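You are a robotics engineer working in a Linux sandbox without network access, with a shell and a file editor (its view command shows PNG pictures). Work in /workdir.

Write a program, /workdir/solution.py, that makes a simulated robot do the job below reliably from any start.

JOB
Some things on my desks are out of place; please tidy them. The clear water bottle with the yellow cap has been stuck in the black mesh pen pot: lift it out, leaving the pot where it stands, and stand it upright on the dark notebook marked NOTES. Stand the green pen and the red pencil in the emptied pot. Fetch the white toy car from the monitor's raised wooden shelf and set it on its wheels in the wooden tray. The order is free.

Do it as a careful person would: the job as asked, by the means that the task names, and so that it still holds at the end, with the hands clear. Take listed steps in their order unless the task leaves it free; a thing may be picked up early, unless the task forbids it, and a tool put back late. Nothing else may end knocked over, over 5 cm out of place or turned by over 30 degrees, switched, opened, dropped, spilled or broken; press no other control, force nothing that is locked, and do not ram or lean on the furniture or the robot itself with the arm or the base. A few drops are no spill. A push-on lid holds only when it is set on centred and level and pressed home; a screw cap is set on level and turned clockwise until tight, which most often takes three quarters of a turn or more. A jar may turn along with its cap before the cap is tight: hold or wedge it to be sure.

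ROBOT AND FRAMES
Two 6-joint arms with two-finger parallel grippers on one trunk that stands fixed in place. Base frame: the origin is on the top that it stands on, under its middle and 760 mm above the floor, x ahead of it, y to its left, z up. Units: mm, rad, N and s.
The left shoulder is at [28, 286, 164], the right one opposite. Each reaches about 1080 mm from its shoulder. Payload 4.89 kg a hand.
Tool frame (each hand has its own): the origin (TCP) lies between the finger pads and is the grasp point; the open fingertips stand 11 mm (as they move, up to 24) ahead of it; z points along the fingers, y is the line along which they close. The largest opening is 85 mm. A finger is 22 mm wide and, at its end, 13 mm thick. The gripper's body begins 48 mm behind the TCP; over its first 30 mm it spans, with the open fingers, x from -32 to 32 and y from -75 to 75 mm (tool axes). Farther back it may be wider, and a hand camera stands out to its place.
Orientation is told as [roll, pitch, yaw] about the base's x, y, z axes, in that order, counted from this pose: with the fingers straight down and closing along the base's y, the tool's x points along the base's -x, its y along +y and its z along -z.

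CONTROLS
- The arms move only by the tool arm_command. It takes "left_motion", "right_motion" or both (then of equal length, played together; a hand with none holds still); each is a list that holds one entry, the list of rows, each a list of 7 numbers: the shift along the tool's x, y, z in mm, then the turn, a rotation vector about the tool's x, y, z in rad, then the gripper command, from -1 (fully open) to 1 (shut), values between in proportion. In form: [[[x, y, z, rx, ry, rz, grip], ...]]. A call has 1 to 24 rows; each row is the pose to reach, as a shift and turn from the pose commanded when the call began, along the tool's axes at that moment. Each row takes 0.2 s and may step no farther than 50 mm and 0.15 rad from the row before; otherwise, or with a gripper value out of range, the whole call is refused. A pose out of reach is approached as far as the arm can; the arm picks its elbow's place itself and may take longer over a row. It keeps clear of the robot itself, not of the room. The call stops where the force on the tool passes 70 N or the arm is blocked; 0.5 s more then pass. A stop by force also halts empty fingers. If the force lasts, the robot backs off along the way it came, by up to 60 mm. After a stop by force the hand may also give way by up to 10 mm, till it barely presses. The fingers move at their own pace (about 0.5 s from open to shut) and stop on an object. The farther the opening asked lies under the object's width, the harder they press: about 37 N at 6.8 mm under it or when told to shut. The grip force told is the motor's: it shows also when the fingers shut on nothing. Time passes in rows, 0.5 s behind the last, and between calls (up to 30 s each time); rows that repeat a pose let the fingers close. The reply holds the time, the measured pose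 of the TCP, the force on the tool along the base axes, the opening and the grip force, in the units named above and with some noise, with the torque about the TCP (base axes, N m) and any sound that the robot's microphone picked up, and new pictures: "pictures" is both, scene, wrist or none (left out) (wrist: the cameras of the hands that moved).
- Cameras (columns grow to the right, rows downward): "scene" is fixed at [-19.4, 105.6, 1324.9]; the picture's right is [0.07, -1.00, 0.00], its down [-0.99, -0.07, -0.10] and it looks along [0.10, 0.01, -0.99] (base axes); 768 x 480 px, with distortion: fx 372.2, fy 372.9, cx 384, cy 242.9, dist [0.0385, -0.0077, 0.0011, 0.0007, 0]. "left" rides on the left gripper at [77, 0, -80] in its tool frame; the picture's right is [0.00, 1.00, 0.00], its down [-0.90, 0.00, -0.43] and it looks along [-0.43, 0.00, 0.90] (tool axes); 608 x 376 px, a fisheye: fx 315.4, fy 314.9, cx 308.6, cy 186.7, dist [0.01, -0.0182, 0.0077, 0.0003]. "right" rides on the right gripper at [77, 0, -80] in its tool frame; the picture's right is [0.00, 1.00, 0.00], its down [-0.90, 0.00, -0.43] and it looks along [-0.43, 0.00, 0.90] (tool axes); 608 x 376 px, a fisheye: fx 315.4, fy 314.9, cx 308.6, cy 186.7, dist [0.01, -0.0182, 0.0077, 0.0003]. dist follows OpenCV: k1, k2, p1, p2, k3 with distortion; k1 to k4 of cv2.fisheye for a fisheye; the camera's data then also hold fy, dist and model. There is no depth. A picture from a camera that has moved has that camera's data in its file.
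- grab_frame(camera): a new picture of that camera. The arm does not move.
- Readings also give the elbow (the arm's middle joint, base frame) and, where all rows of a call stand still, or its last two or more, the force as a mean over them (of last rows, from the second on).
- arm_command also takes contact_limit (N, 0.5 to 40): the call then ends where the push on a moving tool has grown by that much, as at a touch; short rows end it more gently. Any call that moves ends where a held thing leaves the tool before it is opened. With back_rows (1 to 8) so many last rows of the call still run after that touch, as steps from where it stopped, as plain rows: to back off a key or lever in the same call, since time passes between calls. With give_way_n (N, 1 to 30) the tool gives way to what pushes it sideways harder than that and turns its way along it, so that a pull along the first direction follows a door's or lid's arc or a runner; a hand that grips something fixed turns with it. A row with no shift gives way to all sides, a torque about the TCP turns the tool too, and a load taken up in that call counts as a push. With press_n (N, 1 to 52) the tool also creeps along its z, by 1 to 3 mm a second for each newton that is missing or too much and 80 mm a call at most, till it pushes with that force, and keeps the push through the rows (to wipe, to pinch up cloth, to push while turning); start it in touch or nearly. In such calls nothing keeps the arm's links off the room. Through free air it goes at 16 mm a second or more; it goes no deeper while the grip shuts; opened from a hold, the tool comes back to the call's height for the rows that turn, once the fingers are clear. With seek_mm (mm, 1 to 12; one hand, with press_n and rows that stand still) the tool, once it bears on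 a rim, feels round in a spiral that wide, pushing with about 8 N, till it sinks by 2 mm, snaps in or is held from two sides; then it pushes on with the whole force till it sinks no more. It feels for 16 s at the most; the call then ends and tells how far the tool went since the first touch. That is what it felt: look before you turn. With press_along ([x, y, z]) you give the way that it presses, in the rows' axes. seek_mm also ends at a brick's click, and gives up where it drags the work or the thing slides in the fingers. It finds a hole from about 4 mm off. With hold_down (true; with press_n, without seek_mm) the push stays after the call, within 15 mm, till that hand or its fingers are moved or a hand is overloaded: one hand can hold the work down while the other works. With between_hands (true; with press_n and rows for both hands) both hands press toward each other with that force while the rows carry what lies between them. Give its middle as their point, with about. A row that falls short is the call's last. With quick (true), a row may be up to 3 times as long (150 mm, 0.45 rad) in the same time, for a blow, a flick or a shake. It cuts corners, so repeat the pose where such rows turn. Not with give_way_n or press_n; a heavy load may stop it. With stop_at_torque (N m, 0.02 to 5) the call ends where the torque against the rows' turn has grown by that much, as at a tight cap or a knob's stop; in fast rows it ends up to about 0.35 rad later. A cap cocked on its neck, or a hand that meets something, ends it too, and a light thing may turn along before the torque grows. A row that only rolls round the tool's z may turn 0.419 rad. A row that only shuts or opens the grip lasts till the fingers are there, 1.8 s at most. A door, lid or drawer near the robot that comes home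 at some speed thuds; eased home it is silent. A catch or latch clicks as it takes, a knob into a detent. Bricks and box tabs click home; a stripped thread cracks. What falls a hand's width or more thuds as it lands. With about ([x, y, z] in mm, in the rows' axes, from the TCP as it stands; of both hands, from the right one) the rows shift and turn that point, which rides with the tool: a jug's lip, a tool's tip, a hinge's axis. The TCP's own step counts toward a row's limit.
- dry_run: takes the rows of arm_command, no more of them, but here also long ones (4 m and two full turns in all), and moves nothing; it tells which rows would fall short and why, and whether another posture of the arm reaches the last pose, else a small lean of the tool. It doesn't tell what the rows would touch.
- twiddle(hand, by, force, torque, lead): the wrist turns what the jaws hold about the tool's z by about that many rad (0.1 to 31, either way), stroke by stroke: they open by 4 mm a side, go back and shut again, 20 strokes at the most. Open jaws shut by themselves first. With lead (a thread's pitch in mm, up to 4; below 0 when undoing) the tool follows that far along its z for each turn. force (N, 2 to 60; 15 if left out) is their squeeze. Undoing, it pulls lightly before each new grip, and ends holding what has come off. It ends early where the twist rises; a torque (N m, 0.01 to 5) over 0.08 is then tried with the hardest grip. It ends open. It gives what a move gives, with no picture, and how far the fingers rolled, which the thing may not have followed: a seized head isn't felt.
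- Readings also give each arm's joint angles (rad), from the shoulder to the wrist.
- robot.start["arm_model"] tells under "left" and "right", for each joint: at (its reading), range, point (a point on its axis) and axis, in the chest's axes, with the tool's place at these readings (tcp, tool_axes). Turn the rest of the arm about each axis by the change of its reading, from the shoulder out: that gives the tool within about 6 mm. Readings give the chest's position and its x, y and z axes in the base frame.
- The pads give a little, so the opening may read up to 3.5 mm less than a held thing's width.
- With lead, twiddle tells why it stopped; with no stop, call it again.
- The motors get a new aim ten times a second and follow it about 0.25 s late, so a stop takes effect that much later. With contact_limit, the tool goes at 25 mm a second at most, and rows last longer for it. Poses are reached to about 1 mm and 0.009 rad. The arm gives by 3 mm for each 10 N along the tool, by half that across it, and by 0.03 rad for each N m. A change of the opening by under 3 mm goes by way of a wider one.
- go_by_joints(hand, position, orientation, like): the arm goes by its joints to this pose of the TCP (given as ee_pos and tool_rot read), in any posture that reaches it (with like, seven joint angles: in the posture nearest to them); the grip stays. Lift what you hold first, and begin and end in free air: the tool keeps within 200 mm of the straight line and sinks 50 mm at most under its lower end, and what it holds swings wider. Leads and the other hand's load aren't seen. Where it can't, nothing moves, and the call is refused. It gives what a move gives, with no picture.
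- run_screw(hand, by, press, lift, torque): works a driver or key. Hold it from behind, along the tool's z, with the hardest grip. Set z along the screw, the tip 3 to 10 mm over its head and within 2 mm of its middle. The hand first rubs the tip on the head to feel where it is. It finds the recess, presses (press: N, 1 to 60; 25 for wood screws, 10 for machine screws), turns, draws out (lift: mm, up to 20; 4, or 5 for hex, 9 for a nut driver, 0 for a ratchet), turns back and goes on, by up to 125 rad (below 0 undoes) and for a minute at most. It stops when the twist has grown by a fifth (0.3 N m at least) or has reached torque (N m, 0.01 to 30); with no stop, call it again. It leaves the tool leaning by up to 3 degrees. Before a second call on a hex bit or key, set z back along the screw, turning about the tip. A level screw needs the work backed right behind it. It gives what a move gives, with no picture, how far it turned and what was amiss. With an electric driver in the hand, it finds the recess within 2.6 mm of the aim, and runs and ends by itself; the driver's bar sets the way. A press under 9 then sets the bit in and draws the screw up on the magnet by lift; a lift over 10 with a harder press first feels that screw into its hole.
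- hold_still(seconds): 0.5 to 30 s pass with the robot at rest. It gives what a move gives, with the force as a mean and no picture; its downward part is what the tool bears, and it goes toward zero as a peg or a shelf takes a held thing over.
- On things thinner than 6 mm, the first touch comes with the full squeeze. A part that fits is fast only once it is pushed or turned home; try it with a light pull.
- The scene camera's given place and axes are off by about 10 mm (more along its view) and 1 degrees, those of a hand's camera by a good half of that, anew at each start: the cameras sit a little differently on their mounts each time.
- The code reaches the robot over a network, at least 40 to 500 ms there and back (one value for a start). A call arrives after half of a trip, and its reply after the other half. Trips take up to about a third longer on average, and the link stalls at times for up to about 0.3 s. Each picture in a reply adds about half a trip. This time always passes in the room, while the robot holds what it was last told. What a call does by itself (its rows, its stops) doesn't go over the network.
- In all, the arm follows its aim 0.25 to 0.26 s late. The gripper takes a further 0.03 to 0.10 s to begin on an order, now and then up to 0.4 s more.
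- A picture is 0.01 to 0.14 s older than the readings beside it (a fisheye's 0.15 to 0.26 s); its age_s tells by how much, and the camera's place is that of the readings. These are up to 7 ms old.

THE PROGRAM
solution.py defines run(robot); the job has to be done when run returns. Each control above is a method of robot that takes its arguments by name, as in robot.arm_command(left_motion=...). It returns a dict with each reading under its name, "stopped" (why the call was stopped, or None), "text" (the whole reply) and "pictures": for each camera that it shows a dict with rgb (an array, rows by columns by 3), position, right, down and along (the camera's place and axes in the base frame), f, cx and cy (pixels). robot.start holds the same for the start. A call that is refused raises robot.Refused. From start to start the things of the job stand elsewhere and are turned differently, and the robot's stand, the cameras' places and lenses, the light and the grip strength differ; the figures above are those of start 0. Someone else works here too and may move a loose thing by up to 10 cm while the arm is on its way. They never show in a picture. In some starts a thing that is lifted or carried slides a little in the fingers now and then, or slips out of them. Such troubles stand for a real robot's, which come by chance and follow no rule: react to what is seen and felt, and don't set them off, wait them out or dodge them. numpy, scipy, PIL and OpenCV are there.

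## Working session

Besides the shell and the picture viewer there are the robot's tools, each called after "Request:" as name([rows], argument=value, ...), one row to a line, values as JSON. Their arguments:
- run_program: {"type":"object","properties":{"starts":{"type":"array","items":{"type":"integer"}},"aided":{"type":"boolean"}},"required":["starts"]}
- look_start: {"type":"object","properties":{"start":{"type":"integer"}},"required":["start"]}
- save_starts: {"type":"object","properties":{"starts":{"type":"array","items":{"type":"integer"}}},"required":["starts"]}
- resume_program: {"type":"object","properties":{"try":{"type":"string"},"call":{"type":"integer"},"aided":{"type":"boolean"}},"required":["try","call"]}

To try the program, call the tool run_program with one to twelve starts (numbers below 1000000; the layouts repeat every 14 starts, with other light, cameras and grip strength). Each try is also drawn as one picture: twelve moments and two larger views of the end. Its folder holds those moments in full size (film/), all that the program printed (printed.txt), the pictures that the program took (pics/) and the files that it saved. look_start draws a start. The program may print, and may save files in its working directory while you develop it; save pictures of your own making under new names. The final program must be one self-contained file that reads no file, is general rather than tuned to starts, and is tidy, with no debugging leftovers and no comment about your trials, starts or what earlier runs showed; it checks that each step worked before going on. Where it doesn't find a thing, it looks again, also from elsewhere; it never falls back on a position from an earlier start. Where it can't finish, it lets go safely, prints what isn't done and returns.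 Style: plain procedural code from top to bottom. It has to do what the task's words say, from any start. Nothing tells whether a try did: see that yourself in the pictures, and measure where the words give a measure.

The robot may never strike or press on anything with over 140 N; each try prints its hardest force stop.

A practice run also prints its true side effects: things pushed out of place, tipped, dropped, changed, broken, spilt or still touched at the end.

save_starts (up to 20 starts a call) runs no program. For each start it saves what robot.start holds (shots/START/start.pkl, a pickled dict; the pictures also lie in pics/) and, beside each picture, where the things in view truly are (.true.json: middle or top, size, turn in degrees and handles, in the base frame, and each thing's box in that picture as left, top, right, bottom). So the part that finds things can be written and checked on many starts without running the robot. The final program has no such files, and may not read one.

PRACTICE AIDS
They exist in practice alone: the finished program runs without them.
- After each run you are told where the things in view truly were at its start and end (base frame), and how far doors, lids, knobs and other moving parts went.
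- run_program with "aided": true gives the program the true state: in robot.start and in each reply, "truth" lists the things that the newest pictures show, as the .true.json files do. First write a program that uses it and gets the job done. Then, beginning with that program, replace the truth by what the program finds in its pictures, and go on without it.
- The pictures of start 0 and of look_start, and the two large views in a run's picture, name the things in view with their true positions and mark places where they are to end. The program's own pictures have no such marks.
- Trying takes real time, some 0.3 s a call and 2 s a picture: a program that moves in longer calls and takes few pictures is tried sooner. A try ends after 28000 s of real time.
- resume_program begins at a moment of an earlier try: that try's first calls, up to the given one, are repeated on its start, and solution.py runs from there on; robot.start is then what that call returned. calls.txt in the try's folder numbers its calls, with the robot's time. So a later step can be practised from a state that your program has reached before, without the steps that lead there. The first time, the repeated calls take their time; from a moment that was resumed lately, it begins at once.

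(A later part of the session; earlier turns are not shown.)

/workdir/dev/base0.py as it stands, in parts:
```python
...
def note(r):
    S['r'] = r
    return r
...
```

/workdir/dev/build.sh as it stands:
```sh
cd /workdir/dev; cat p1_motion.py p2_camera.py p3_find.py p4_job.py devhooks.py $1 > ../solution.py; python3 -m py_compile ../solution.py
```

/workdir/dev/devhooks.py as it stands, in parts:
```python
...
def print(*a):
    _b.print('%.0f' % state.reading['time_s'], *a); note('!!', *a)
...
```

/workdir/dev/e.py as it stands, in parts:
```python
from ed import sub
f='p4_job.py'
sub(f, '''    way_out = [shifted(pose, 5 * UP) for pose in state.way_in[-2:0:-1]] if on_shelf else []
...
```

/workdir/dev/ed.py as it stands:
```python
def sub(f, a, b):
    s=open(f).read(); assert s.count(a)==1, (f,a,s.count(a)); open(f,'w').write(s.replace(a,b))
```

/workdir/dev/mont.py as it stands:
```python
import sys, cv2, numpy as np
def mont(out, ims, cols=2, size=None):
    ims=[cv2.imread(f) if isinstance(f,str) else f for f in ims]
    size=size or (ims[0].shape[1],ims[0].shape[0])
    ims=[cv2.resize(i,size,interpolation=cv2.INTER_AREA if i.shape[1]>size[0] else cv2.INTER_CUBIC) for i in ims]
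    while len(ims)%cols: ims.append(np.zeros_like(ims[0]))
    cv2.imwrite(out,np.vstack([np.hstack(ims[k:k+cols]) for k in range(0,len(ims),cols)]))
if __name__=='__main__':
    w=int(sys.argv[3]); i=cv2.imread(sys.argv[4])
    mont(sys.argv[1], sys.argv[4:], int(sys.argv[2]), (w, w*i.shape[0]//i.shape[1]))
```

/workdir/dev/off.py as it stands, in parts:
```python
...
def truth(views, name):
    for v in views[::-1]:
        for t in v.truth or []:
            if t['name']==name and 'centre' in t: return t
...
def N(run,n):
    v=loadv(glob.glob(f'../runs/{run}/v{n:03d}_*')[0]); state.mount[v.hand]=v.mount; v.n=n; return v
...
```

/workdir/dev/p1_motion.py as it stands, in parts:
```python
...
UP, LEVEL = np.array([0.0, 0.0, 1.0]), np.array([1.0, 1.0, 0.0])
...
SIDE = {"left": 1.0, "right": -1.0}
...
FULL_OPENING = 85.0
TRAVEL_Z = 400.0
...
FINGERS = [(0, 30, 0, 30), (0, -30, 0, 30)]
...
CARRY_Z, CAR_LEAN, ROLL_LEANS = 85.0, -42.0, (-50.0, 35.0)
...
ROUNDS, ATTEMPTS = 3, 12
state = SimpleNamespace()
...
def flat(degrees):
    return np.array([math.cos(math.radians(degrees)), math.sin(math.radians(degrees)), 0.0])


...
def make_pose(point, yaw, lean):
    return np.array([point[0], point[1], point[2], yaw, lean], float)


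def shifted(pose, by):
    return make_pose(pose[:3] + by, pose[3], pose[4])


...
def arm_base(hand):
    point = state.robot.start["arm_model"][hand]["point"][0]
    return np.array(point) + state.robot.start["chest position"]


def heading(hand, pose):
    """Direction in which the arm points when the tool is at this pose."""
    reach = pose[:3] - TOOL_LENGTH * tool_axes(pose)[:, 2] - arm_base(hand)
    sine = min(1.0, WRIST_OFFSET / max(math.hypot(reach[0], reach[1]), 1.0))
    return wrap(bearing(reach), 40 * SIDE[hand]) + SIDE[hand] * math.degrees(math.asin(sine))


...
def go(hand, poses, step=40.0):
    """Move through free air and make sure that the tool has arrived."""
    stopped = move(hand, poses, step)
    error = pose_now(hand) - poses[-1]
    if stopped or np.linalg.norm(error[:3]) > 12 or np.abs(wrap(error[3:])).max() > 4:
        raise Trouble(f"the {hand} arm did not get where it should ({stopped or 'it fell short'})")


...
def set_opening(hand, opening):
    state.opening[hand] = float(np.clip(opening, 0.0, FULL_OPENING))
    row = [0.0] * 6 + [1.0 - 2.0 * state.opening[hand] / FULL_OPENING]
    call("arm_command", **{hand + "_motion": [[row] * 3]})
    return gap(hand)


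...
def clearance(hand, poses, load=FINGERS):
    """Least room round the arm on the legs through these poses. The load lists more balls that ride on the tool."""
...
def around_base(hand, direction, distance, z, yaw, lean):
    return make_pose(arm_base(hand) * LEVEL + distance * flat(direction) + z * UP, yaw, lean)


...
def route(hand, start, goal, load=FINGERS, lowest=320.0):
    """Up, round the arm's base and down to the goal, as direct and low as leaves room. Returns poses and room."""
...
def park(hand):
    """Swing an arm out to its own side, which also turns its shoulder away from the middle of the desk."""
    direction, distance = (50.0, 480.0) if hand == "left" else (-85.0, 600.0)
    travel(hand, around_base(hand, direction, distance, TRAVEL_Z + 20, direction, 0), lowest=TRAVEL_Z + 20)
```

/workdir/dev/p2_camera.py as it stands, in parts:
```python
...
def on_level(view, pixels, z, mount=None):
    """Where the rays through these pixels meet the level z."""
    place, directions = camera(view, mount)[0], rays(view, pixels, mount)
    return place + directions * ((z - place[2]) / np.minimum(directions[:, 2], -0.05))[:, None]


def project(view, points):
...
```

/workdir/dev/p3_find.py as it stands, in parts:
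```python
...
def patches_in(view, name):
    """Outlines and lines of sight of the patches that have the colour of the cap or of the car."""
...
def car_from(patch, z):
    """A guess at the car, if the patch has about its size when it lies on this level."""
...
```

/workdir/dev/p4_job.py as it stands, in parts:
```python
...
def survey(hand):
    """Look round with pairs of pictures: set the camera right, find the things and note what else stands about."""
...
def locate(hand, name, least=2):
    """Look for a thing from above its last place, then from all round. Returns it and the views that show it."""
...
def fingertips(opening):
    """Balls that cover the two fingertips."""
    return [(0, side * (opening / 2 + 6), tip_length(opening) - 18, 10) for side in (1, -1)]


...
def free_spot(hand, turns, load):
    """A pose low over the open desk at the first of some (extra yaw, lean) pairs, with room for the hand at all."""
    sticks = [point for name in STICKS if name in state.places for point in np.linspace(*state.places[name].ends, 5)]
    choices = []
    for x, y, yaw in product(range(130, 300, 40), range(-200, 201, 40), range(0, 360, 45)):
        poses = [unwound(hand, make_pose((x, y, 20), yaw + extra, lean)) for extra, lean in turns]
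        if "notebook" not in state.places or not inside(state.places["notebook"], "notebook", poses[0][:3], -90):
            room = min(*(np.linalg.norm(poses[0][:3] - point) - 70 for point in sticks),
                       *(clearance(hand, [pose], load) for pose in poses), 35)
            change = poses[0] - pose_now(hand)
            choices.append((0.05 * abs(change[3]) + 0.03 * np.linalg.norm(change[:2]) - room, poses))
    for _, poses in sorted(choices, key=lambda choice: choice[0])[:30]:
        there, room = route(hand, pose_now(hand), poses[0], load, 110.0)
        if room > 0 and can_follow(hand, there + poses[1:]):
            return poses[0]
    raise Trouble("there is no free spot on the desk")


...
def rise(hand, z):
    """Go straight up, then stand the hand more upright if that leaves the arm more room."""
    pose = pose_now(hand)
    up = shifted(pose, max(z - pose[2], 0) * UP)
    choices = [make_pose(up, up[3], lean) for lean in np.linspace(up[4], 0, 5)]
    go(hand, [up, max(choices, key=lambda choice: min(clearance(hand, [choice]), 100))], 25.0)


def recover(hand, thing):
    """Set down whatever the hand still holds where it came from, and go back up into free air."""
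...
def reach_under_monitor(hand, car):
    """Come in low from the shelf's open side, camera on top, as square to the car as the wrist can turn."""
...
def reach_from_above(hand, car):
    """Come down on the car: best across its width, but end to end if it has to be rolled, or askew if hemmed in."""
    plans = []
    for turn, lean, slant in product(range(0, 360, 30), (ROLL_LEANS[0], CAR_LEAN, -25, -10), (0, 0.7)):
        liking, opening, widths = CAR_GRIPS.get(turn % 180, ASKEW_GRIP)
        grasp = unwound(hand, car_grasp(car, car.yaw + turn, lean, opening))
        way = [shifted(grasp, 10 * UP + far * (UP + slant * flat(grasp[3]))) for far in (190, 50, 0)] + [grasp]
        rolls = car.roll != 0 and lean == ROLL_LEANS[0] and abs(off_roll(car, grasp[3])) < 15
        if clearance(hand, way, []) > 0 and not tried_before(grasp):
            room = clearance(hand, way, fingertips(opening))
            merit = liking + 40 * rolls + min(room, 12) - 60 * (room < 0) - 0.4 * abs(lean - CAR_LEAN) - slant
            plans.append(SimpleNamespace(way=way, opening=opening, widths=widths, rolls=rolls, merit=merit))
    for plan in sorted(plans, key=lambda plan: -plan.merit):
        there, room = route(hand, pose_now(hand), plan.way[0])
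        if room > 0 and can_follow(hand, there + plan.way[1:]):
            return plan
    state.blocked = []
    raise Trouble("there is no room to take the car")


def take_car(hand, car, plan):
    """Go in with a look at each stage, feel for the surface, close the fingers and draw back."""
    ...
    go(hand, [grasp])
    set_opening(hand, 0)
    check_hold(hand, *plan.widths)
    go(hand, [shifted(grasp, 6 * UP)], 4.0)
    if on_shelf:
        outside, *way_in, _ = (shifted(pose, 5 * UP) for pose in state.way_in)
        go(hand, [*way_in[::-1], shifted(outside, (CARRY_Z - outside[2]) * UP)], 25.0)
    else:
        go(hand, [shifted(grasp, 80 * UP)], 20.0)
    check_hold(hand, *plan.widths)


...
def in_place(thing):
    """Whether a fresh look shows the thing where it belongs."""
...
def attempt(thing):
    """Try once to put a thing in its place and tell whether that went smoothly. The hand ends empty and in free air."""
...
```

View /workdir/dev/v.png

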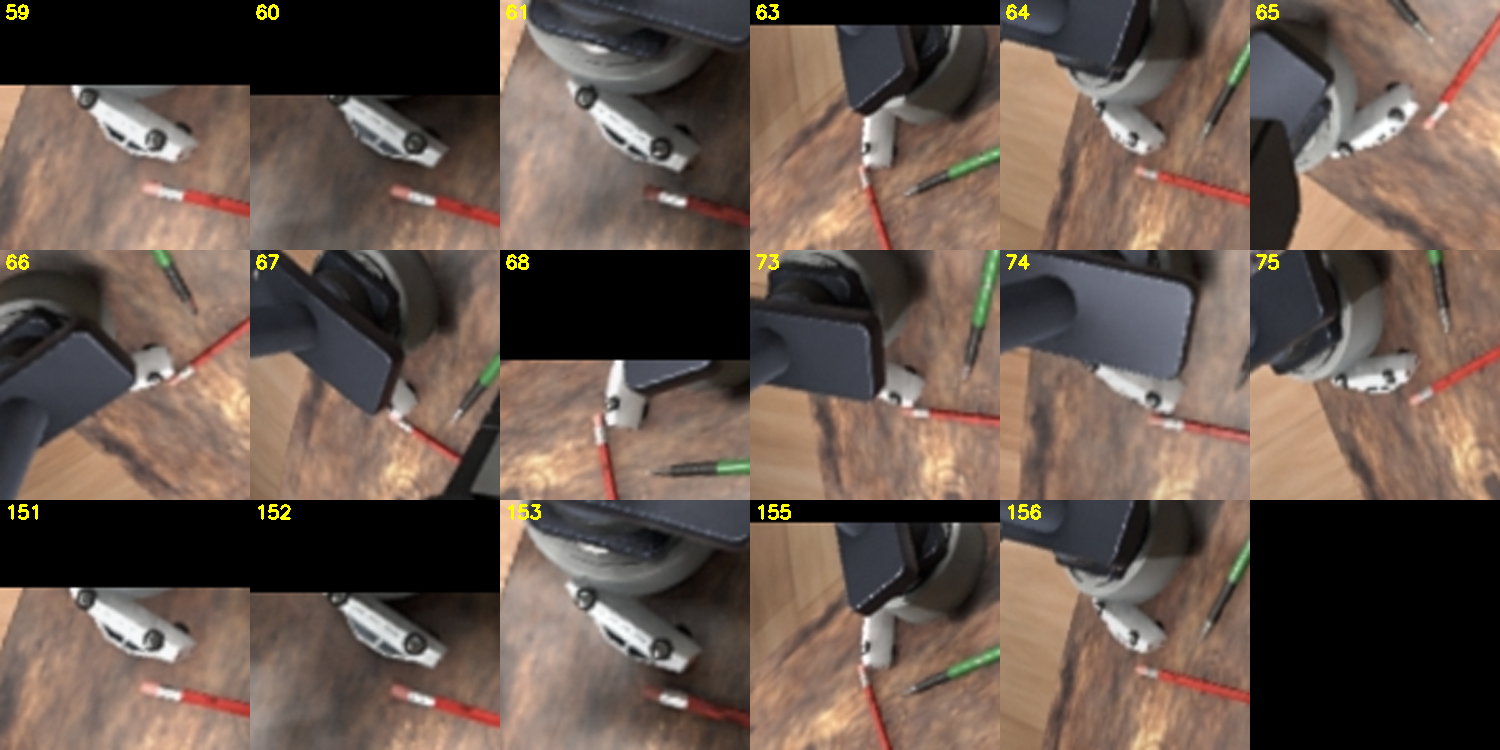

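```bash
cd /workdir/dev; python3 - <<'EOF'
from ed import sub
sub('p4_job.py','- 0.4 * abs(lean - CAR_LEAN) - slant\n','- 0.4 * abs(lean - CAR_LEAN) + slant\n')
sub('p4_job.py','''        go(hand, [shifted(grasp, 80 * UP)], 20.0)
''','''        go(hand, [shifted(pose, 20 * UP) for pose in state.way_in[:0:-1]], 20.0)
''')
sub('p4_job.py','product(range(130, 300, 40), range(-200, 201, 40), range(0, 360, 45))','product(range(170, 420, 40), range(-200, 281, 40), range(0, 360, 45))')
sub('p4_job.py','0.03 * np.linalg.norm(change[:2]) - room','0.06 * np.linalg.norm(change[:2]) - room')
EOF
cat > t_free.py <<'EOF'
from off import *
import off, re
exec(compile(open(sys.argv[1]).read(),'p4','exec'))
can_follow=lambda hand,poses: True
for run in sorted(glob.glob('../runs/03[23]_*'))[:13]:
    run=os.path.basename(run); n=int(run.split('start')[1])
    start=pickle.load(open(f'../shots/{14+n%14}/start.pkl','rb'))
    state.robot=SimpleNamespace(start=start); state.reading=start
    vs=[N(run,n) for n in range(1,20,2)]
    T={k:truth(vs,k) for k in ('toy coupe','wooden tray','pen pot','notebook','pen','pencil')}
    if not all(T.values()): print(run,'no truth'); continue
    state.posts=pickle.load(open(f'../runs/{run}/posts_left.pkl','rb')); state.leaning={}; state.blocked=[]
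    state.places={'pot':SimpleNamespace(middle=np.array([*T['pen pot']['centre'][:2],96.])),'cap':SimpleNamespace(middle=np.array([*T['notebook']['centre'][:2],221.]))}
    state.places['notebook']=SimpleNamespace(middle=np.array(T['notebook']['centre'],float),yaw=T['notebook']['yaw']+90)
    for k in ('pen','pencil'):
        c=np.array(T[k]['centre'],float); d=75*flat(T[k]['yaw']); state.places[k]=SimpleNamespace(middle=c,ends=np.array([c-d,c+d]))
    load=FINGERS+[(0,0,5,42)]
    pose_now=lambda hand: around_base('left',20,180,85,20,-42)
    out=[]; t=time.time()
    for turns in ([(0,35),(0,-50)],[(90,-42),(0,-50)],[(-90,-42),(0,-50)]):
        p=free_spot('left',turns,load); w,room=route('left',pose_now('left'),shifted(p,110*UP),load,110.)
        out.append('%s r%.0f z%.0f'%(p[[0,1,3]].round().astype(int).tolist(),clearance('left',[p],load),w[1][2]))
    print(run,T['wooden tray']['centre'][:2],*out,'%.0fs'%((time.time()-t)/3),flush=True)
EOF
export OMP_NUM_THREADS=1; python3 t_free.py bak/p4_job_039.py; python3 t_free.py p4_job.py
```

```text
032_start100 [530.0, 60.0] [170, -80, 45] r31 z114 [170, -40, 0] r37 z114 [170, -80, -45] r66 z114 6s
032_start101 [530.0, 60.0] [210, -80, 90] r62 z180 [130, 200, 0] r25 z114 [210, -80, 0] r15 z180 4s
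032_start102 [480.0, 110.0] [170, -40, 90] r28 z180 [170, 0, 0] r14 z180 [170, 0, -45] r16 z180 5s
032_start103 [480.0, 60.0] [130, -120, 45] r44 z180 [130, 200, 0] r5 z114 [130, -120, -45] r18 z180 4s
032_start104 [530.0, 60.0] [130, 120, 0] r25 z114 [130, 200, 0] r32 z114 [130, 160, -90] r21 z114 4s
032_start105 [530.0, 60.0] [170, 0, -90] r19 z114 [170, 0, 0] r27 z114 [170, 0, -90] r17 z114 5s
033_start106 [480.0, 60.0] [130, -120, 45] r44 z180 [130, -80, 0] r26 z180 [130, -120, -45] r18 z180 3s
033_start107 [530.0, 60.0] [170, -120, 45] r61 z180 [130, 200, 0] r31 z114 [130, -160, -45] r38 z180 3s
033_start108 [530.0, 60.0] [130, -200, 45] r23 z180 [130, 200, 0] r31 z114 [130, 160, -90] r24 z114 3s
033_start109 [530.0, 60.0] [130, 120, 0] r25 z114 [130, 200, 0] r32 z114 [130, -200, -45] r31 z180 3s
033_start110 [480.0, 110.0] [130, -160, 45] r13 z180 [130, 200, 0] r15 z180 [130, 200, -90] r9 z180 2s
033_start111 [530.0, 60.0] [210, -120, -90] r40 z180 [170, -80, -45] r34 z114 [210, -200, 90] r38 z180 3s
033_start112 [530.0, 60.0] [170, -200, 45] r17 z390 [130, 200, 0] r25 z114 [130, -200, -45] r24 z320 3s
032_start100 [530.0, 60.0] [170, -80, 45] r31 z114 [170, -40, 0] r37 z114 [170, -80, -45] r66 z114 6s
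032_start101 [530.0, 60.0] [410, 280, 90] r17 z117 [410, 280, 45] r33 z117 [410, 280, -45] r24 z117 5s
032_start102 [480.0, 110.0] [370, 280, 90] r13 z117 [170, 0, 0] r14 z180 [370, 280, -45] r0 z117 5s
032_start103 [480.0, 60.0] [410, 280, -135] r13 z117 [410, 280, -45] r23 z117 [410, 280, -135] r13 z117 5s
032_start104 [530.0, 60.0] [410, 280, 90] r16 z117 [410, 280, 45] r31 z117 [410, 280, -45] r24 z117 4s
032_start105 [530.0, 60.0] [410, 280, 90] r17 z117 [410, 280, 90] r25 z117 [410, 280, 0] r39 z117 5s
033_start106 [480.0, 60.0] [370, 240, 90] r13 z117 [370, 280, 45] r4 z117 [410, 280, 0] r7 z117 6s
033_start107 [530.0, 60.0] [170, -120, 45] r61 z180 [170, 160, 0] r20 z114 [170, -120, -45] r32 z180 6s
033_start108 [530.0, 60.0] [410, 240, 90] r22 z117 [170, 160, 0] r20 z114 [410, 240, 0] r9 z117 7s
033_start109 [530.0, 60.0] [170, 160, 45] r18 z114 [170, 280, 0] r10 z115 [410, 240, -45] r10 z117 6s
033_start110 [480.0, 110.0] [410, 280, 45] r-6 z117 [330, 200, -45] r-7 z117 [410, 280, -45] r-8 z117 3s
033_start111 [530.0, 60.0] [210, -120, -90] r40 z180 [170, 280, 0] r10 z115 [410, 240, -45] r6 z117 6s
033_start112 [530.0, 60.0] [410, 240, 90] r8 z117 [170, 160, 0] r19 z114 [410, 280, -135] r12 z117 6s
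```

```bash
cd /workdir/dev; python3 - <<'EOF'
from ed import sub
sub('p4_job.py','product(range(170, 420, 40), range(-200, 281, 40), range(0, 360, 45))','product(range(130, 300, 40), range(-200, 201, 40), range(0, 360, 45))')
sub('p4_job.py','0.06 * np.linalg.norm(change[:2]) - room','0.03 * np.linalg.norm(change[:2]) - room')
EOF
cat > x5.py <<'EOF'

def run(robot):
    state.__dict__.update(robot=robot, reading=robot.start, hand="left", opening=dict.fromkeys(SIDE, FULL_OPENING),
                          mount={hand: np.zeros(6) for hand in SIDE}, posts=[], places={}, leaning={}, blocked=[], missed_cap=np.zeros(3))
    rng = np.random.default_rng(int(abs(robot.start['left_ee_pos'][0] * 10 + robot.start['right_ee_pos'][1] * 1000)))
    for hand in SIDE:
        rise(hand, TRAVEL_Z + 20)
    park("right"); hand = 'left'; survey(hand)
    car, _ = locate(hand, 'car')
    plan = reach_under_monitor(hand, car)
    shelf = np.array([p for p in state.posts if p[3] > 800 and -150 < p[0] < 0 and p[1] > 700]); edge = np.percentile(shelf[:, 1], 1)
    try:
        take_car(hand, car, plan)
        for _ in range(200):
            p = make_pose((rng.uniform(-130, -20), edge - rng.uniform(30, 55), 45), rng.uniform(200, 300), -48)
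            if clearance(hand, [p], fingertips(40)) > 0: break
        note('PUT', p.round(), 'edge', edge)
        go(hand, [shifted(p, [0, -90, 50]), shifted(p, [0, -20, 10]), p], 20.0)
        set_opening(hand, 45)
        go(hand, [shifted(p, [0, -100, 100])], 20.0)
        state.places['car'].middle = p[:3].copy()
        rise(hand, 300)
    except Trouble as t:
        print('setup', t); recover(hand, 'car')
    state.attempts_left = ATTEMPTS
    while state.attempts_left > 0:
        state.attempts_left -= 1
        if attempt('car') and in_place('car'):
            print('car done'); break
    park(hand)
EOF
sh build.sh x5.py
```

```text
(no output)
```

Request:
run_program(starts=[14,17,19,22], aided=true)

```text
start 14: the program ran to its end; ended at 1127 s after 330 calls; force stops 0; side effects: car white tipped; picture: runs/043_start14/film.png
truly, at the start (base frame, mm): water bottle middle [400.0, 0.0, 111.0], turned 0.0 degrees; notebook middle [440.0, -160.0, 7.0], turned -88.0 degrees; pen middle [108.0, 7.0, 5.0], turned -103.0 degrees; pen pot top [400.0, 0.0, 4.0], turned 0.0 degrees; pencil middle [122.0, -89.0, 4.0], turned 1.0 degrees; toy coupe middle [-53.0, 947.0, 167.0], turned 4.0 degrees; wooden tray top [530.0, 60.0, 6.0], turned 90.0 degrees; spray bottle trigger middle [563.0, -279.0, 226.0], turned to -0.0 degrees (shut 0.0, open 20.0); spray bottle middle [600.0, -277.0, 135.0], turned 0.0 degrees; capo jaw middle [526.0, -310.0, 6.0], turned to -0.0 degrees (shut 0.0, open 25.0); power strip switch middle [652.0, 215.0, 40.0], turned to 12.0 degrees (shut -12.0, open 12.0); guitar capo middle [512.0, -312.0, 6.0], turned 100.0 degrees; water dish middle [590.0, -400.0, 20.0], turned 0.0 degrees; lid middle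 [400.0, 0.0, 214.0], turned 0.0 degrees; wooden tray middle [530.0, 60.0, 23.0], turned 90.0 degrees; patch lead middle [408.0, -375.0, 11.0]
truly, at the end (base frame, mm): water bottle middle [400.0, 0.0, 111.0], turned 0.0 degrees; notebook middle [440.0, -160.0, 7.0], turned -88.0 degrees; pen middle [108.0, 7.0, 5.0], turned -103.0 degrees; pen pot top [400.0, 0.0, 4.0], turned 0.0 degrees; pencil middle [122.0, -89.0, 4.0], turned 1.0 degrees; toy coupe middle [125.0, 525.0, 12.0], turned -129.0 degrees; wooden tray top [530.0, 60.0, 6.0], turned 90.0 degrees; studio speaker middle [97.0, 1036.0, 247.0], turned -17.0 degrees
truly, parts that move: spray bottle trigger turns from 0 (shut) to 20 (open) degrees: -0 at the start, -0 to -0 on the way, -0 at the end; capo jaw turns from 0 (shut) to 25 (open) degrees: -0 at the start, -0 to -0 on the way, -0 at the end; power strip switch turns from -12 (shut) to 12 (open) degrees: 12 at the start, 12 to 12 on the way, 12 at the end; tempo dial turns from 0 (shut) to 270 (open) degrees: 67.5 at the start, 67.5 to 67.5 on the way, 67.5 at the end; metronome switch turns from -12 (shut) to 12 (open) degrees: -12 at the start, -12 to -12 on the way, -12 at the end; drive gain knob turns from 0 (shut) to 270 (open) degrees: 135 at the start, 135 to 135 on the way, 135 at the end; drive pedal footswitch slides from 0 (shut) to 2 (open) mm: -0 at the start, -0 to -0 on the way, -0 at the end; drive tone knob turns from 0 (shut) to 270 (open) degrees: 135 at the start, 135 to 135 on the way, 135 at the end
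165 setup the left arm did not get where it should (stopped in row 9 (left hand): the held thing left the tool; the commanded pose is now the measured one)
248 car into the tray: the left arm did not get where it should (stopped in row 22 (left hand): the held thing left the tool; the commanded pose is now the measured one)
311 car into the tray: the left arm did not get where it should (stopped in row 5 (left hand): the held thing left the tool; the commanded pose is now the measured one)
375 car into the tray: the fingers are 0 mm apart and do not hold it as they should
749 car into the tray: the car is nowhere to be seen
1109 car into the tray: the car is nowhere to be seen

start 17: the program ran to its end; ended at 785 s after 315 calls; force stops 0; side effects: none; picture: runs/043_start17/film.png
truly, at the start (base frame, mm): water bottle middle [400.0, 0.0, 111.0], turned 0.0 degrees; notebook middle [440.0, -160.0, 7.0], turned -88.0 degrees; pen middle [162.0, -219.0, 5.0], turned 34.0 degrees; pen pot top [400.0, 0.0, 4.0], turned 0.0 degrees; pencil middle [154.0, 33.0, 4.0], turned 66.0 degrees; toy coupe middle [-53.0, 947.0, 167.0], turned 4.0 degrees; wooden tray top [530.0, 60.0, 6.0], turned 90.0 degrees; spray bottle trigger middle [563.0, -270.0, 225.0], turned to -0.0 degrees (shut 0.0, open 20.0); lid middle [400.0, 0.0, 214.0], turned 0.0 degrees; spray bottle middle [600.0, -270.0, 135.0], turned 0.0 degrees; wooden tray middle [530.0, 60.0, 23.0], turned 90.0 degrees; water dish middle [590.0, -400.0, 20.0], turned 0.0 degrees; capo jaw middle [526.0, -310.0, 6.0], turned to -0.0 degrees (shut 0.0, open 25.0); power strip switch middle [652.0, 215.0, 40.0], turned to 12.0 degrees (shut -12.0, open 12.0); guitar capo middle [512.0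, -312.0, 6.0], turned 100.0 degrees; pen pot middle [400.0, 0.0, 49.0], turned 0.0 degrees
truly, at the end (base frame, mm): water bottle middle [400.0, 0.0, 111.0], turned 0.0 degrees; notebook middle [440.0, -160.0, 7.0], turned -88.0 degrees; pen middle [162.0, -219.0, 5.0], turned 34.0 degrees; pencil middle [154.0, 33.0, 4.0], turned 66.0 degrees; toy coupe middle [-76.0, 864.0, 12.0], turned 69.0 degrees; wooden tray top [530.0, 60.0, 6.0], turned 90.0 degrees; monitor power button middle [117.0, 897.0, 356.0], slid to -0.0 (shut 0.0, open 1.0); brightness button middle [78.0, 906.0, 356.0], slid to -0.0 (shut 0.0, open 1.0); microphone middle [320.0, 1090.0, 529.0], turned 0.0 degrees; microphone boom middle [672.0, 1027.0, 504.0], turned to -0.1 degrees (shut 0.0, open 40.0); studio speaker middle [97.0, 1036.0, 247.0], turned -17.0 degrees
truly, parts that move: spray bottle trigger turns from 0 (shut) to 20 (open) degrees: -0 at the start, -0 to -0 on the way, -0 at the end; capo jaw turns from 0 (shut) to 25 (open) degrees: -0 at the start, -0 to -0 on the way, -0 at the end; power strip switch turns from -12 (shut) to 12 (open) degrees: 12 at the start, 12 to 12 on the way, 12 at the end; tempo dial turns from 0 (shut) to 270 (open) degrees: 67.5 at the start, 67.5 to 67.5 on the way, 67.5 at the end; metronome switch turns from -12 (shut) to 12 (open) degrees: -12 at the start, -12 to -12 on the way, -12 at the end; drive gain knob turns from 0 (shut) to 270 (open) degrees: 135 at the start, 135 to 135 on the way, 135 at the end; drive pedal footswitch slides from 0 (shut) to 2 (open) mm: -0 at the start, -0 to -0 on the way, -0 at the end; drive tone knob turns from 0 (shut) to 270 (open) degrees: 135 at the start, 135 to 135 on the way, 135 at the end
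187 setup the left arm did not get where it should (it fell short)
264 car into the tray: there is no room to take the car
313 car into the tray: there is no room to take the car
359 car into the tray: there is no room to take the car
406 car into the tray: there is no room to take the car
454 car into the tray: there is no room to take the car
501 car into the tray: there is no room to take the car
547 car into the tray: there is no room to take the car
591 car into the tray: there is no room to take the car
635 car into the tray: there is no room to take the car
682 car into the tray: there is no room to take the car
728 car into the tray: there is no room to take the car
772 car into the tray: there is no room to take the car

start 19: the program ran to its end; ended at 337 s after 166 calls; force stops 0; side effects: none; picture: runs/043_start19/film.png
truly, at the start (base frame, mm): water bottle middle [350.0, 0.0, 111.0], turned 0.0 degrees; notebook middle [390.0, -160.0, 7.0], turned -88.0 degrees; pen middle [135.0, 45.0, 5.0], turned -91.0 degrees; pen pot top [350.0, 0.0, 4.0], turned 0.0 degrees; pencil middle [207.0, -116.0, 4.0], turned 82.0 degrees; toy coupe middle [-103.0, 947.0, 167.0], turned 4.0 degrees; wooden tray top [480.0, 60.0, 6.0], turned 90.0 degrees; spray bottle trigger middle [513.0, -272.0, 225.0], turned to -0.0 degrees (shut 0.0, open 20.0); spray bottle middle [550.0, -271.0, 135.0], turned 1.0 degrees; lid middle [350.0, 0.0, 214.0], turned 0.0 degrees; power strip switch middle [602.0, 215.0, 40.0], turned to 12.0 degrees (shut -12.0, open 12.0); water dish middle [540.0, -400.0, 20.0], turned 0.0 degrees; capo jaw middle [476.0, -310.0, 6.0], turned to -0.0 degrees (shut 0.0, open 25.0); guitar capo middle [462.0, -312.0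, 6.0], turned 100.0 degrees; wooden tray middle [480.0, 60.0, 23.0], turned 90.0 degrees; aa battery middle [451.0, 314.0, 7.0], turned 20.0 degrees
truly, at the end (base frame, mm): water bottle middle [350.0, 0.0, 111.0], turned 0.0 degrees; notebook middle [390.0, -160.0, 7.0], turned -88.0 degrees; pen middle [135.0, 45.0, 5.0], turned -91.0 degrees; pencil middle [207.0, -116.0, 4.0], turned 82.0 degrees; toy coupe middle [463.0, 68.0, 18.0], turned 179.0 degrees; wooden tray top [480.0, 60.0, 6.0], turned 90.0 degrees; monitor power button middle [67.0, 898.0, 356.0], slid to -0.0 (shut 0.0, open 1.0); microphone boom middle [622.0, 1027.0, 504.0], turned to -0.1 degrees (shut 0.0, open 40.0); studio speaker middle [47.0, 1036.0, 247.0], turned -17.0 degrees
truly, parts that move: spray bottle trigger turns from 0 (shut) to 20 (open) degrees: -0 at the start, -0 to -0 on the way, -0 at the end; power strip switch turns from -12 (shut) to 12 (open) degrees: 12 at the start, 12 to 12 on the way, 12 at the end; capo jaw turns from 0 (shut) to 25 (open) degrees: -0 at the start, -0 to -0 on the way, -0 at the end; drive gain knob turns from 0 (shut) to 270 (open) degrees: 135 at the start, 135 to 135 on the way, 135 at the end; drive pedal footswitch slides from 0 (shut) to 2 (open) mm: -0 at the start, -0 to -0 on the way, -0 at the end; drive tone knob turns from 0 (shut) to 270 (open) degrees: 135 at the start, 135 to 135 on the way, 135 at the end; tempo dial turns from 0 (shut) to 270 (open) degrees: 67.5 at the start, 67.5 to 67.5 on the way, 67.5 at the end; metronome switch turns from -12 (shut) to 12 (open) degrees: -12 at the start, -12 to -12 on the way, -12 at the end
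155 setup the left arm did not get where it should (it fell short)
326 car done

start 22: the program ran to its end; ended at 489 s after 257 calls; force stops 0; side effects: none; picture: runs/043_start22/film.png
truly, at the start (base frame, mm): water bottle middle [350.0, 0.0, 111.0], turned 0.0 degrees; notebook middle [390.0, -160.0, 7.0], turned -88.0 degrees; pen middle [61.0, 133.0, 5.0], turned 17.0 degrees; pen pot top [350.0, 0.0, 4.0], turned 0.0 degrees; pencil middle [219.0, -89.0, 4.0], turned 91.0 degrees; toy coupe middle [-103.0, 947.0, 167.0], turned 4.0 degrees; wooden tray top [480.0, 60.0, 6.0], turned 90.0 degrees; spray bottle trigger middle [513.0, -270.0, 225.0], turned to -0.0 degrees (shut 0.0, open 20.0); spray bottle middle [550.0, -270.0, 135.0], turned 0.0 degrees; water dish middle [540.0, -400.0, 20.0], turned 0.0 degrees; power strip switch middle [602.0, 215.0, 40.0], turned to 12.0 degrees (shut -12.0, open 12.0); capo jaw middle [476.0, -310.0, 6.0], turned to -0.0 degrees (shut 0.0, open 25.0); guitar capo middle [462.0, -312.0, 6.0], turned 100.0 degrees; lid middle [350.0, 0.0, 214.0], turned 0.0 degrees; crumpled paper ball middle [499.0, -520.0, 16.0]; wooden tray middle [480.0, 60.0, 23.0], turned 90.0 degrees
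truly, at the end (base frame, mm): water bottle middle [350.0, 0.0, 111.0], turned 0.0 degrees; notebook middle [390.0, -160.0, 7.0], turned -88.0 degrees; pen middle [61.0, 133.0, 5.0], turned 17.0 degrees; pencil middle [219.0, -89.0, 4.0], turned 91.0 degrees; toy coupe middle [-131.0, 859.0, 12.0], turned 46.0 degrees; wooden tray top [480.0, 60.0, 6.0], turned 90.0 degrees; monitor power button middle [67.0, 897.0, 356.0], slid to -0.0 (shut 0.0, open 1.0); microphone middle [270.0, 1090.0, 529.0], turned 0.0 degrees; microphone boom middle [622.0, 1027.0, 504.0], turned to -0.1 degrees (shut 0.0, open 40.0); studio speaker middle [47.0, 1036.0, 247.0], turned -17.0 degrees
truly, parts that move: spray bottle trigger turns from 0 (shut) to 20 (open) degrees: -0 at the start, -0 to -0 on the way, -0 at the end; power strip switch turns from -12 (shut) to 12 (open) degrees: 12 at the start, 12 to 12 on the way, 12 at the end; capo jaw turns from 0 (shut) to 25 (open) degrees: -0 at the start, -0 to -0 on the way, -0 at the end; drive gain knob turns from 0 (shut) to 270 (open) degrees: 135 at the start, 135 to 135 on the way, 135 at the end; drive pedal footswitch slides from 0 (shut) to 2 (open) mm: -0 at the start, -0 to -0 on the way, -0 at the end; drive tone knob turns from 0 (shut) to 270 (open) degrees: 135 at the start, 135 to 135 on the way, 135 at the end; tempo dial turns from 0 (shut) to 270 (open) degrees: 67.5 at the start, 67.5 to 67.5 on the way, 67.5 at the end; metronome switch turns from -12 (shut) to 12 (open) degrees: -12 at the start, -12 to -12 on the way, -12 at the end
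211 car into the tray: the tray is nowhere to be seen
240 car into the tray: there is no room to take the car
279 car into the tray: there is no room to take the car
319 car into the tray: there is no room to take the car
358 car into the tray: there is no room to take the car
400 car into the tray: there is no room to take the car
439 car into the tray: there is no room to take the car
478 car into the tray: there is no room to take the car
```

```bash
cd /workdir/runs; for s in 17 22; do echo == $s; sed -n '/PUT/,$p' 043_start$s/log.txt | grep -v "find tray" | cut -c1-210 | head -22; done; echo == 14; sed -n '/PUT/,$p' 043_start14/log.txt | grep -v "find tray\|fit_car" | cut -c1-170 | head -48
```

```text
== 17
87 179.2 PUT [-82. 850.  45. 249. -48.] edge 890.0
89 184.6 set_opening 45 44.6 [-81.3 848.9  44.2 249.2 -47.9]
90 187.2 !! setup the left arm did not get where it should (it fell short)
124 264.4 find car 28-29 [-77.9 863.2   9.1] err [-1.9 -0.8 -2.9] yaw 70 (69.0) roll 0.0 (tilt 0) 0.79 
125 264.4 dry left hand would fall short: row 3, 4 (row 3: joint 1 at its end (1 is at the shoulder); short by 12.0 mm and 0.175 rad; another posture of the arm reaches the l
126 264.4 dry left hand would fall short: row 3, 4, 5 (row 3: joint 1 at its end (1 is at the shoulder); short by 24.0 mm and 0.384 rad; another posture of the arm reaches th
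126 264.4 !! car into the tray: there is no room to take the car
141 312.9 find car 32-33 [-79.2 864.    7.2] err [-3.2 -0.  -4.8] yaw 70 (69.0) roll 0.0 (tilt 0) 0.83 
142 312.9 dry left hand would fall short: row 4, 5 (row 4: joint 1 at its end (1 is at the shoulder); short by 13.0 mm and 0.14 rad; another posture of the arm reaches the la
143 312.9 dry left hand would fall short: row 4, 5, 6 (row 4: joint 1 at its end (1 is at the shoulder); short by 30.0 mm and 0.332 rad; another posture of the arm reaches th
143 312.9 !! car into the tray: there is no room to take the car
158 359.2 find car 36-37 [-79.  863.4   7.4] err [-3.  -0.6 -4.6] yaw 71 (69.0) roll 0.0 (tilt 0) 0.84 
159 359.2 dry left hand would fall short: row 4, 5 (row 4: joint 1 at its end (1 is at the shoulder); short by 13.0 mm and 0.14 rad; another posture of the arm reaches the la
160 359.2 dry left hand would fall short: row 4, 5, 6 (row 4: joint 1 at its end (1 is at the shoulder); short by 31.0 mm and 0.332 rad; another posture of the arm reaches th
160 359.2 !! car into the tray: there is no room to take the car
175 406.1 find car 40-41 [-78.3 863.6   9.5] err [-2.3 -0.4 -2.5] yaw 70 (69.0) roll 0.0 (tilt 0) 0.84 
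176 406.1 dry left hand would fall short: row 4, 5 (row 4: joint 1 at its end (1 is at the shoulder); short by 13.0 mm and 0.122 rad; another posture of the arm reaches the l
177 406.1 dry left hand would fall short: row 4, 5, 6 (row 4: joint 1 at its end (1 is at the shoulder); short by 29.0 mm and 0.314 rad; another posture of the arm reaches th
177 406.1 !! car into the tray: there is no room to take the car
192 454.1 find car 44-45 [-78.  862.9  10. ] err [-2.  -1.1 -2. ] yaw 71 (69.0) roll 0.0 (tilt 0) 0.82 
193 454.1 dry left hand would fall short: row 4, 5 (row 4: joint 1 at its end (1 is at the shoulder); short by 13.0 mm and 0.14 rad; another posture of the arm reaches the la
194 454.1 dry left hand would fall short: row 4, 5, 6 (row 4: joint 1 at its end (1 is at the shoulder); short by 30.0 mm and 0.332 rad; another posture of the arm reaches th
== 22
87 138.2 PUT [-121.  857.   45.  244.  -48.] edge 890.0
89 142.4 set_opening 45 45.7 [-121.   858.    47.7  243.7  -48.1]
130 210.7 !! car into the tray: the tray is nowhere to be seen
144 239.5 find car 30-31 [-134.2  858.9    7.1] err [-3.2 -0.1 -4.9] yaw 48 (46.0) roll 0.0 (tilt 0) 0.81 
145 239.5 dry left hand would fall short: row 4, 5, 6 (row 4: joint 1 at its end (1 is at the shoulder); short by 49.0 mm and 0.489 rad; another posture of the arm reaches th
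146 239.5 dry left hand would fall short: row 4, 5, 6 (row 4: joint 1 at its end (1 is at the shoulder); short by 32.0 mm and 0.314 rad; another posture of the arm reaches th
147 239.5 dry left hand would fall short: row 5, 6, 7 (row 5: joint 1 at its end (1 is at the shoulder); short by 54.0 mm and 0.489 rad; another posture of the arm reaches th
147 239.5 !! car into the tray: there is no room to take the car
162 278.8 find car 34-35 [-132.5  857.6   11.1] err [-1.5 -1.4 -0.9] yaw 47 (46.0) roll 0.0 (tilt 0) 0.74 
163 278.8 dry left hand would fall short: row 4, 5, 6 (row 4: joint 1 at its end (1 is at the shoulder); short by 48.0 mm and 0.471 rad; another posture of the arm reaches th
164 278.8 dry left hand would fall short: row 4, 5, 6 (row 4: joint 1 at its end (1 is at the shoulder); short by 32.0 mm and 0.314 rad; another posture of the arm reaches th
165 278.8 dry left hand would fall short: row 5, 6, 7 (row 5: joint 1 at its end (1 is at the shoulder); short by 52.0 mm and 0.489 rad; another posture of the arm reaches th
165 278.8 !! car into the tray: there is no room to take the car
180 318.9 find car 38-39 [-133.1  858.5    9. ] err [-2.1 -0.5 -3. ] yaw 47 (46.0) roll 0.0 (tilt 0) 0.77 
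181 318.9 dry left hand would fall short: row 4, 5, 6 (row 4: joint 1 at its end (1 is at the shoulder); short by 49.0 mm and 0.489 rad; another posture of the arm reaches th
182 318.9 dry left hand would fall short: row 4, 5, 6 (row 4: joint 1 at its end (1 is at the shoulder); short by 32.0 mm and 0.314 rad; another posture of the arm reaches th
183 318.9 dry left hand would fall short: row 5, 6, 7 (row 5: joint 1 at its end (1 is at the shoulder); short by 52.0 mm and 0.489 rad; another posture of the arm reaches th
183 318.9 !! car into the tray: there is no room to take the car
198 358.0 find car 42-43 [-133.3  858.8    8.7] err [-2.3 -0.2 -3.3] yaw 47 (46.0) roll 0.0 (tilt 0) 0.76 
199 358.0 dry left hand would fall short: row 4, 5, 6 (row 4: joint 1 at its end (1 is at the shoulder); short by 49.0 mm and 0.489 rad; another posture of the arm reaches th
200 358.0 dry left hand would fall short: row 4, 5, 6 (row 4: joint 1 at its end (1 is at the shoulder); short by 34.0 mm and 0.314 rad; another posture of the arm reaches th
201 358.0 dry left hand would fall short: row 5, 6, 7 (row 5: joint 1 at its end (1 is at the shoulder); short by 53.0 mm and 0.489 rad; another posture of the arm reaches th
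== 14
```

```bash
cd /workdir/dev; cat > t_j.py <<'EOF'
from off import *
exec(compile(open('p4_job.py').read(),'p4','exec'))
start=pickle.load(open('../shots/17/start.pkl','rb'))
state.robot=SimpleNamespace(start=start); state.reading=start
for h in SIDE:
    m=start['arm_model'][h]; print(h,{k:np.round(m[k],2).tolist() for k in ('at','range','axis')}, heading(h,pose_now(h)), arm_base(h), start[h+'_joint angles'])
for p in ([-121,858,47.7,243.7,-48],[-81,749,145,249,-48],[-81,849,44,249,-48],[-121,758,145,244,-48],[-97,855,21,280,-50]):
    print(p, round(heading('left',np.array(p,float))))
for x in (-53,-103):
    pl=reach_under_monitor('left',SimpleNamespace(middle=np.array([x,947,167.]),yaw=4.)); print([ (round(heading('left',p)),p.round().tolist()) for p in pl.way])
EOF
python3 t_j.py; cd ../runs; sed -n '/setup/,$p' 043_start14/log.txt | grep -v "find tray\|fit_car" | cut -c1-170 | head -44
```

```text
left {'at': [0.38, 0.22, 0.0, 1.35, 1.57, 1.57, 0.38], 'range': [[-2.97, 2.97], [-1.66, 1.95], [0.0, 0.0], [0.03, 2.86], [-1.15, 4.76], [-2.97, 2.97], [-3.05, 3.05]], 'axis': [[0.0, 0.0, -1.0], [0.37, 0.93, 0.0], [0.0, 0.0, 0.0], [0.37, 0.93, 0.0], [-0.37, -0.93, 0.0], [0.93, -0.37, -0.0], [0.0, 0.0, 1.0]]} -21.732252445457355 [ 60.2 420.2 164. ] [0.379, 0.225, 0.0, 1.349, 1.574, 1.571, 0.379]
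right {'at': [-0.1, 0.03, 0.0, 1.57, 1.6, 1.57, -0.1], 'range': [[-2.97, 2.97], [-1.66, 1.95], [0.0, 0.0], [0.03, 2.86], [-1.15, 4.76], [-2.97, 2.97], [-3.05, 3.05]], 'axis': [[0.0, 0.0, 1.0], [0.1, 1.0, 0.0], [0.0, 0.0, 0.0], [0.1, 1.0, 0.0], [-0.1, -1.0, 0.0], [-1.0, 0.1, 0.0], [-0.0, 0.0, -1.0]]} -5.532674935001063 [  60.2 -419.8  164. ] [-0.096, 0.028, 0.0, 1.567, 1.597, 1.571, -0.096]
[-121, 858, 47.7, 243.7, -48] 154
[-81, 749, 145, 249, -48] 173
[-81, 849, 44, 249, -48] 152
[-121, 758, 145, 244, -48] 171
[-97, 855, 21, 280, -50] 145
[(155, [-80.0, 786.0, 258.0, 212.0, -42.0]), (147, [-95.0, 854.0, 198.0, 212.0, -42.0]), (142, [-107.0, 913.0, 188.0, 212.0, -42.0]), (135, [-56.0, 945.0, 182.0, 212.0, -42.0]), (135, [-56.0, 945.0, 172.0, 212.0, -42.0])]
[(158, [-115.0, 784.0, 258.0, 217.0, -42.0]), (151, [-136.0, 851.0, 198.0, 217.0, -42.0]), (146, [-154.0, 908.0, 188.0, 217.0, -42.0]), (140, [-106.0, 945.0, 182.0, 217.0, -42.0]), (140, [-106.0, 945.0, 172.0, 217.0, -42.0])]
88 164.6 !! setup the left arm did not get where it should (stopped in row 9 (left hand): the held thing left the tool; the commanded pose is now the measured one)
89 166.3 set_opening 25.0 24.7 [-92.9 850.3 192.9 212.  -41.9]
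106 210.1 find car 28-29 [ 62.9 830.9  10.6] err [-3.1 -0.1 -1.4] yaw 280 (101.0) roll 90.0 (tilt 118) 0.79 
107 210.1 reach_from_above [ 65. 828.  16. -50. -42.] 85.0 False -22
108 218.4 set_opening 85.0 85.1 [143.2 736.9 399.5  84.9  15.1]
116 237.0 stop stopped in row 21 (left hand): the force on the tool changed by as muc [66.3, 825.7, 15.7] [0.3, 0.6, 0.7]
118 239.9 set_opening 0 17.3 [ 67.4 826.   25.9 -50.6 -41.8]
121 248.5 stop stopped in row 22 (left hand): the held thing left the tool; the comma [80.7, 667.9, 85.5] [-0.3, 0.6, -0.3]
121 248.5 !! car into the tray: the left arm did not get where it should (stopped in row 22 (left hand): the held thing left the tool; the commanded pose is now the measu
122 250.1 set_opening 25.2 24.8 [ 80.5 668.1  85.8  84.5 -41.9]
137 282.7 find car 34-35 [ 50.2 619.2  10.8] err [ 4.2 -0.8 -1.2] yaw 83 (-97.0) roll 90.0 (tilt 118) 0.75 
138 282.7 reach_from_above [ 51. 623.  22.  83. -42.] 55.0 False 22
139 290.2 set_opening 55.0 55.3 [120.6 721.2 320.3 117.8 -10.3]
146 304.6 stop stopped in row 19 (left hand): the force on the tool changed by as muc [50.6, 625.8, 22.2] [-0.4, -0.1, 0.9]
148 307.5 set_opening 0 18.4 [ 49.8 627.3  27.2  83.1 -42. ]
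150 310.9 stop stopped in row 5 (left hand): the held thing left the tool; the comman [49.6, 621.9, 102.3] [-0.3, 0.6, 0.4]
150 310.9 !! car into the tray: the left arm did not get where it should (stopped in row 5 (left hand): the held thing left the tool; the commanded pose is now the measur
151 312.6 set_opening 25.0 24.9 [ 49.6 621.9 102.2  83.1 -41.7]
167 346.9 find car 40-41 [ 50.8 615.3  12. ] err [ 4.8 -0.7  0. ] yaw 74 (-108.0) roll 90.0 (tilt 118) 0.76 
168 346.9 reach_from_above [ 52. 619.  22.  74. -42.] 55.0 False 22
169 354.3 set_opening 55.0 55.3 [ 71.8 686.9 320.1 134.5  -9.9]
176 369.2 stop stopped in row 19 (left hand): the force on the tool changed by as muc [50.7, 616.8, 22.2] [-0.7, 1.0, 0.9]
178 372.1 set_opening 0 16.8 [ 50.9 617.   26.9  73.5 -42. ]
180 375.2 !! car into the tray: the fingers are 0 mm apart and do not hold it as they should
181 376.9 set_opening 25.0 24.7 [ 50.8 618.4 101.8  73.9 -42. ]
197 412.7 find car 46-47 None 
200 417.9 find car 46-48 None 
203 424.0 find car 46-49 None 
206 433.7 find car 46-50 None 
209 448.1 find car 46-51 None 
212 464.9 find car 47-52 None 
215 476.5 find car 48-53 None 
219 500.9 find car 49-54 None 
222 519.1 find car 50-55 None 
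225 537.0 find car 51-56 None 
228 555.5 find car 52-57 None 
231 577.9 find car 53-58 None 
234 595.9 find car 54-59 None 
237 615.1 find car 55-60 None 
240 632.8 find car 56-61 None 
243 659.8 find car 57-62 None 
246 689.3 find car 58-63 None 
249 714.7 find car 59-64 None 
252 734.5 find car 60-65 None 
```

```bash
cd /workdir/dev; cat > t_m.py <<'EOF'
from off import *
run='043_start14'; ims=[]
car=np.array([125.,525,12])
for n in list(range(46,68)):
    v=N(run,n); px=project(v,car[None])[0]
    if np.isfinite(px).all() and 0<px[0]<608 and 0<px[1]<376:
        ps=[p for p in patches_in(v,'car') if np.linalg.norm(on_level(v,p.hull,12).mean(0)-car)<40]
        print(n,v.tool[0].round(),px.round(),len(ps),[car_from(p,12) is not None for p in ps])
        x,y=px.astype(int); im=cv2.copyMakeBorder(v.rgb[...,::-1],80,80,80,80,0)[y:y+160,x:x+160]; im=cv2.resize(im,(300,300),interpolation=cv2.INTER_CUBIC); cv2.putText(im,str(n),(5,18),0,0.6,(0,255,255),2); ims.append(im)
mont('v.png',ims,5,(300,300))
EOF
python3 t_m.py
```

```text
46 [-13. 596. 318.] [273.  36.] 0 []
47 [ 73. 683. 322.] [367.  37.] 2 [False, False]
48 [ 80. 591. 324.] [322.  90.] 1 [False]
56 [219. -72. 397.] [50. 30.] 3 [False, False, False]
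57 [225. 136. 400.] [120.  18.] 0 []
58 [282. 262. 398.] [308.   2.] 0 []
59 [302. 129. 401.] [510.  15.] 0 []
65 [354. 471. 400.] [445. 195.] 5 [False, False, False, False, False]
66 [272. 634. 398.] [419. 133.] 2 [False, False]
```

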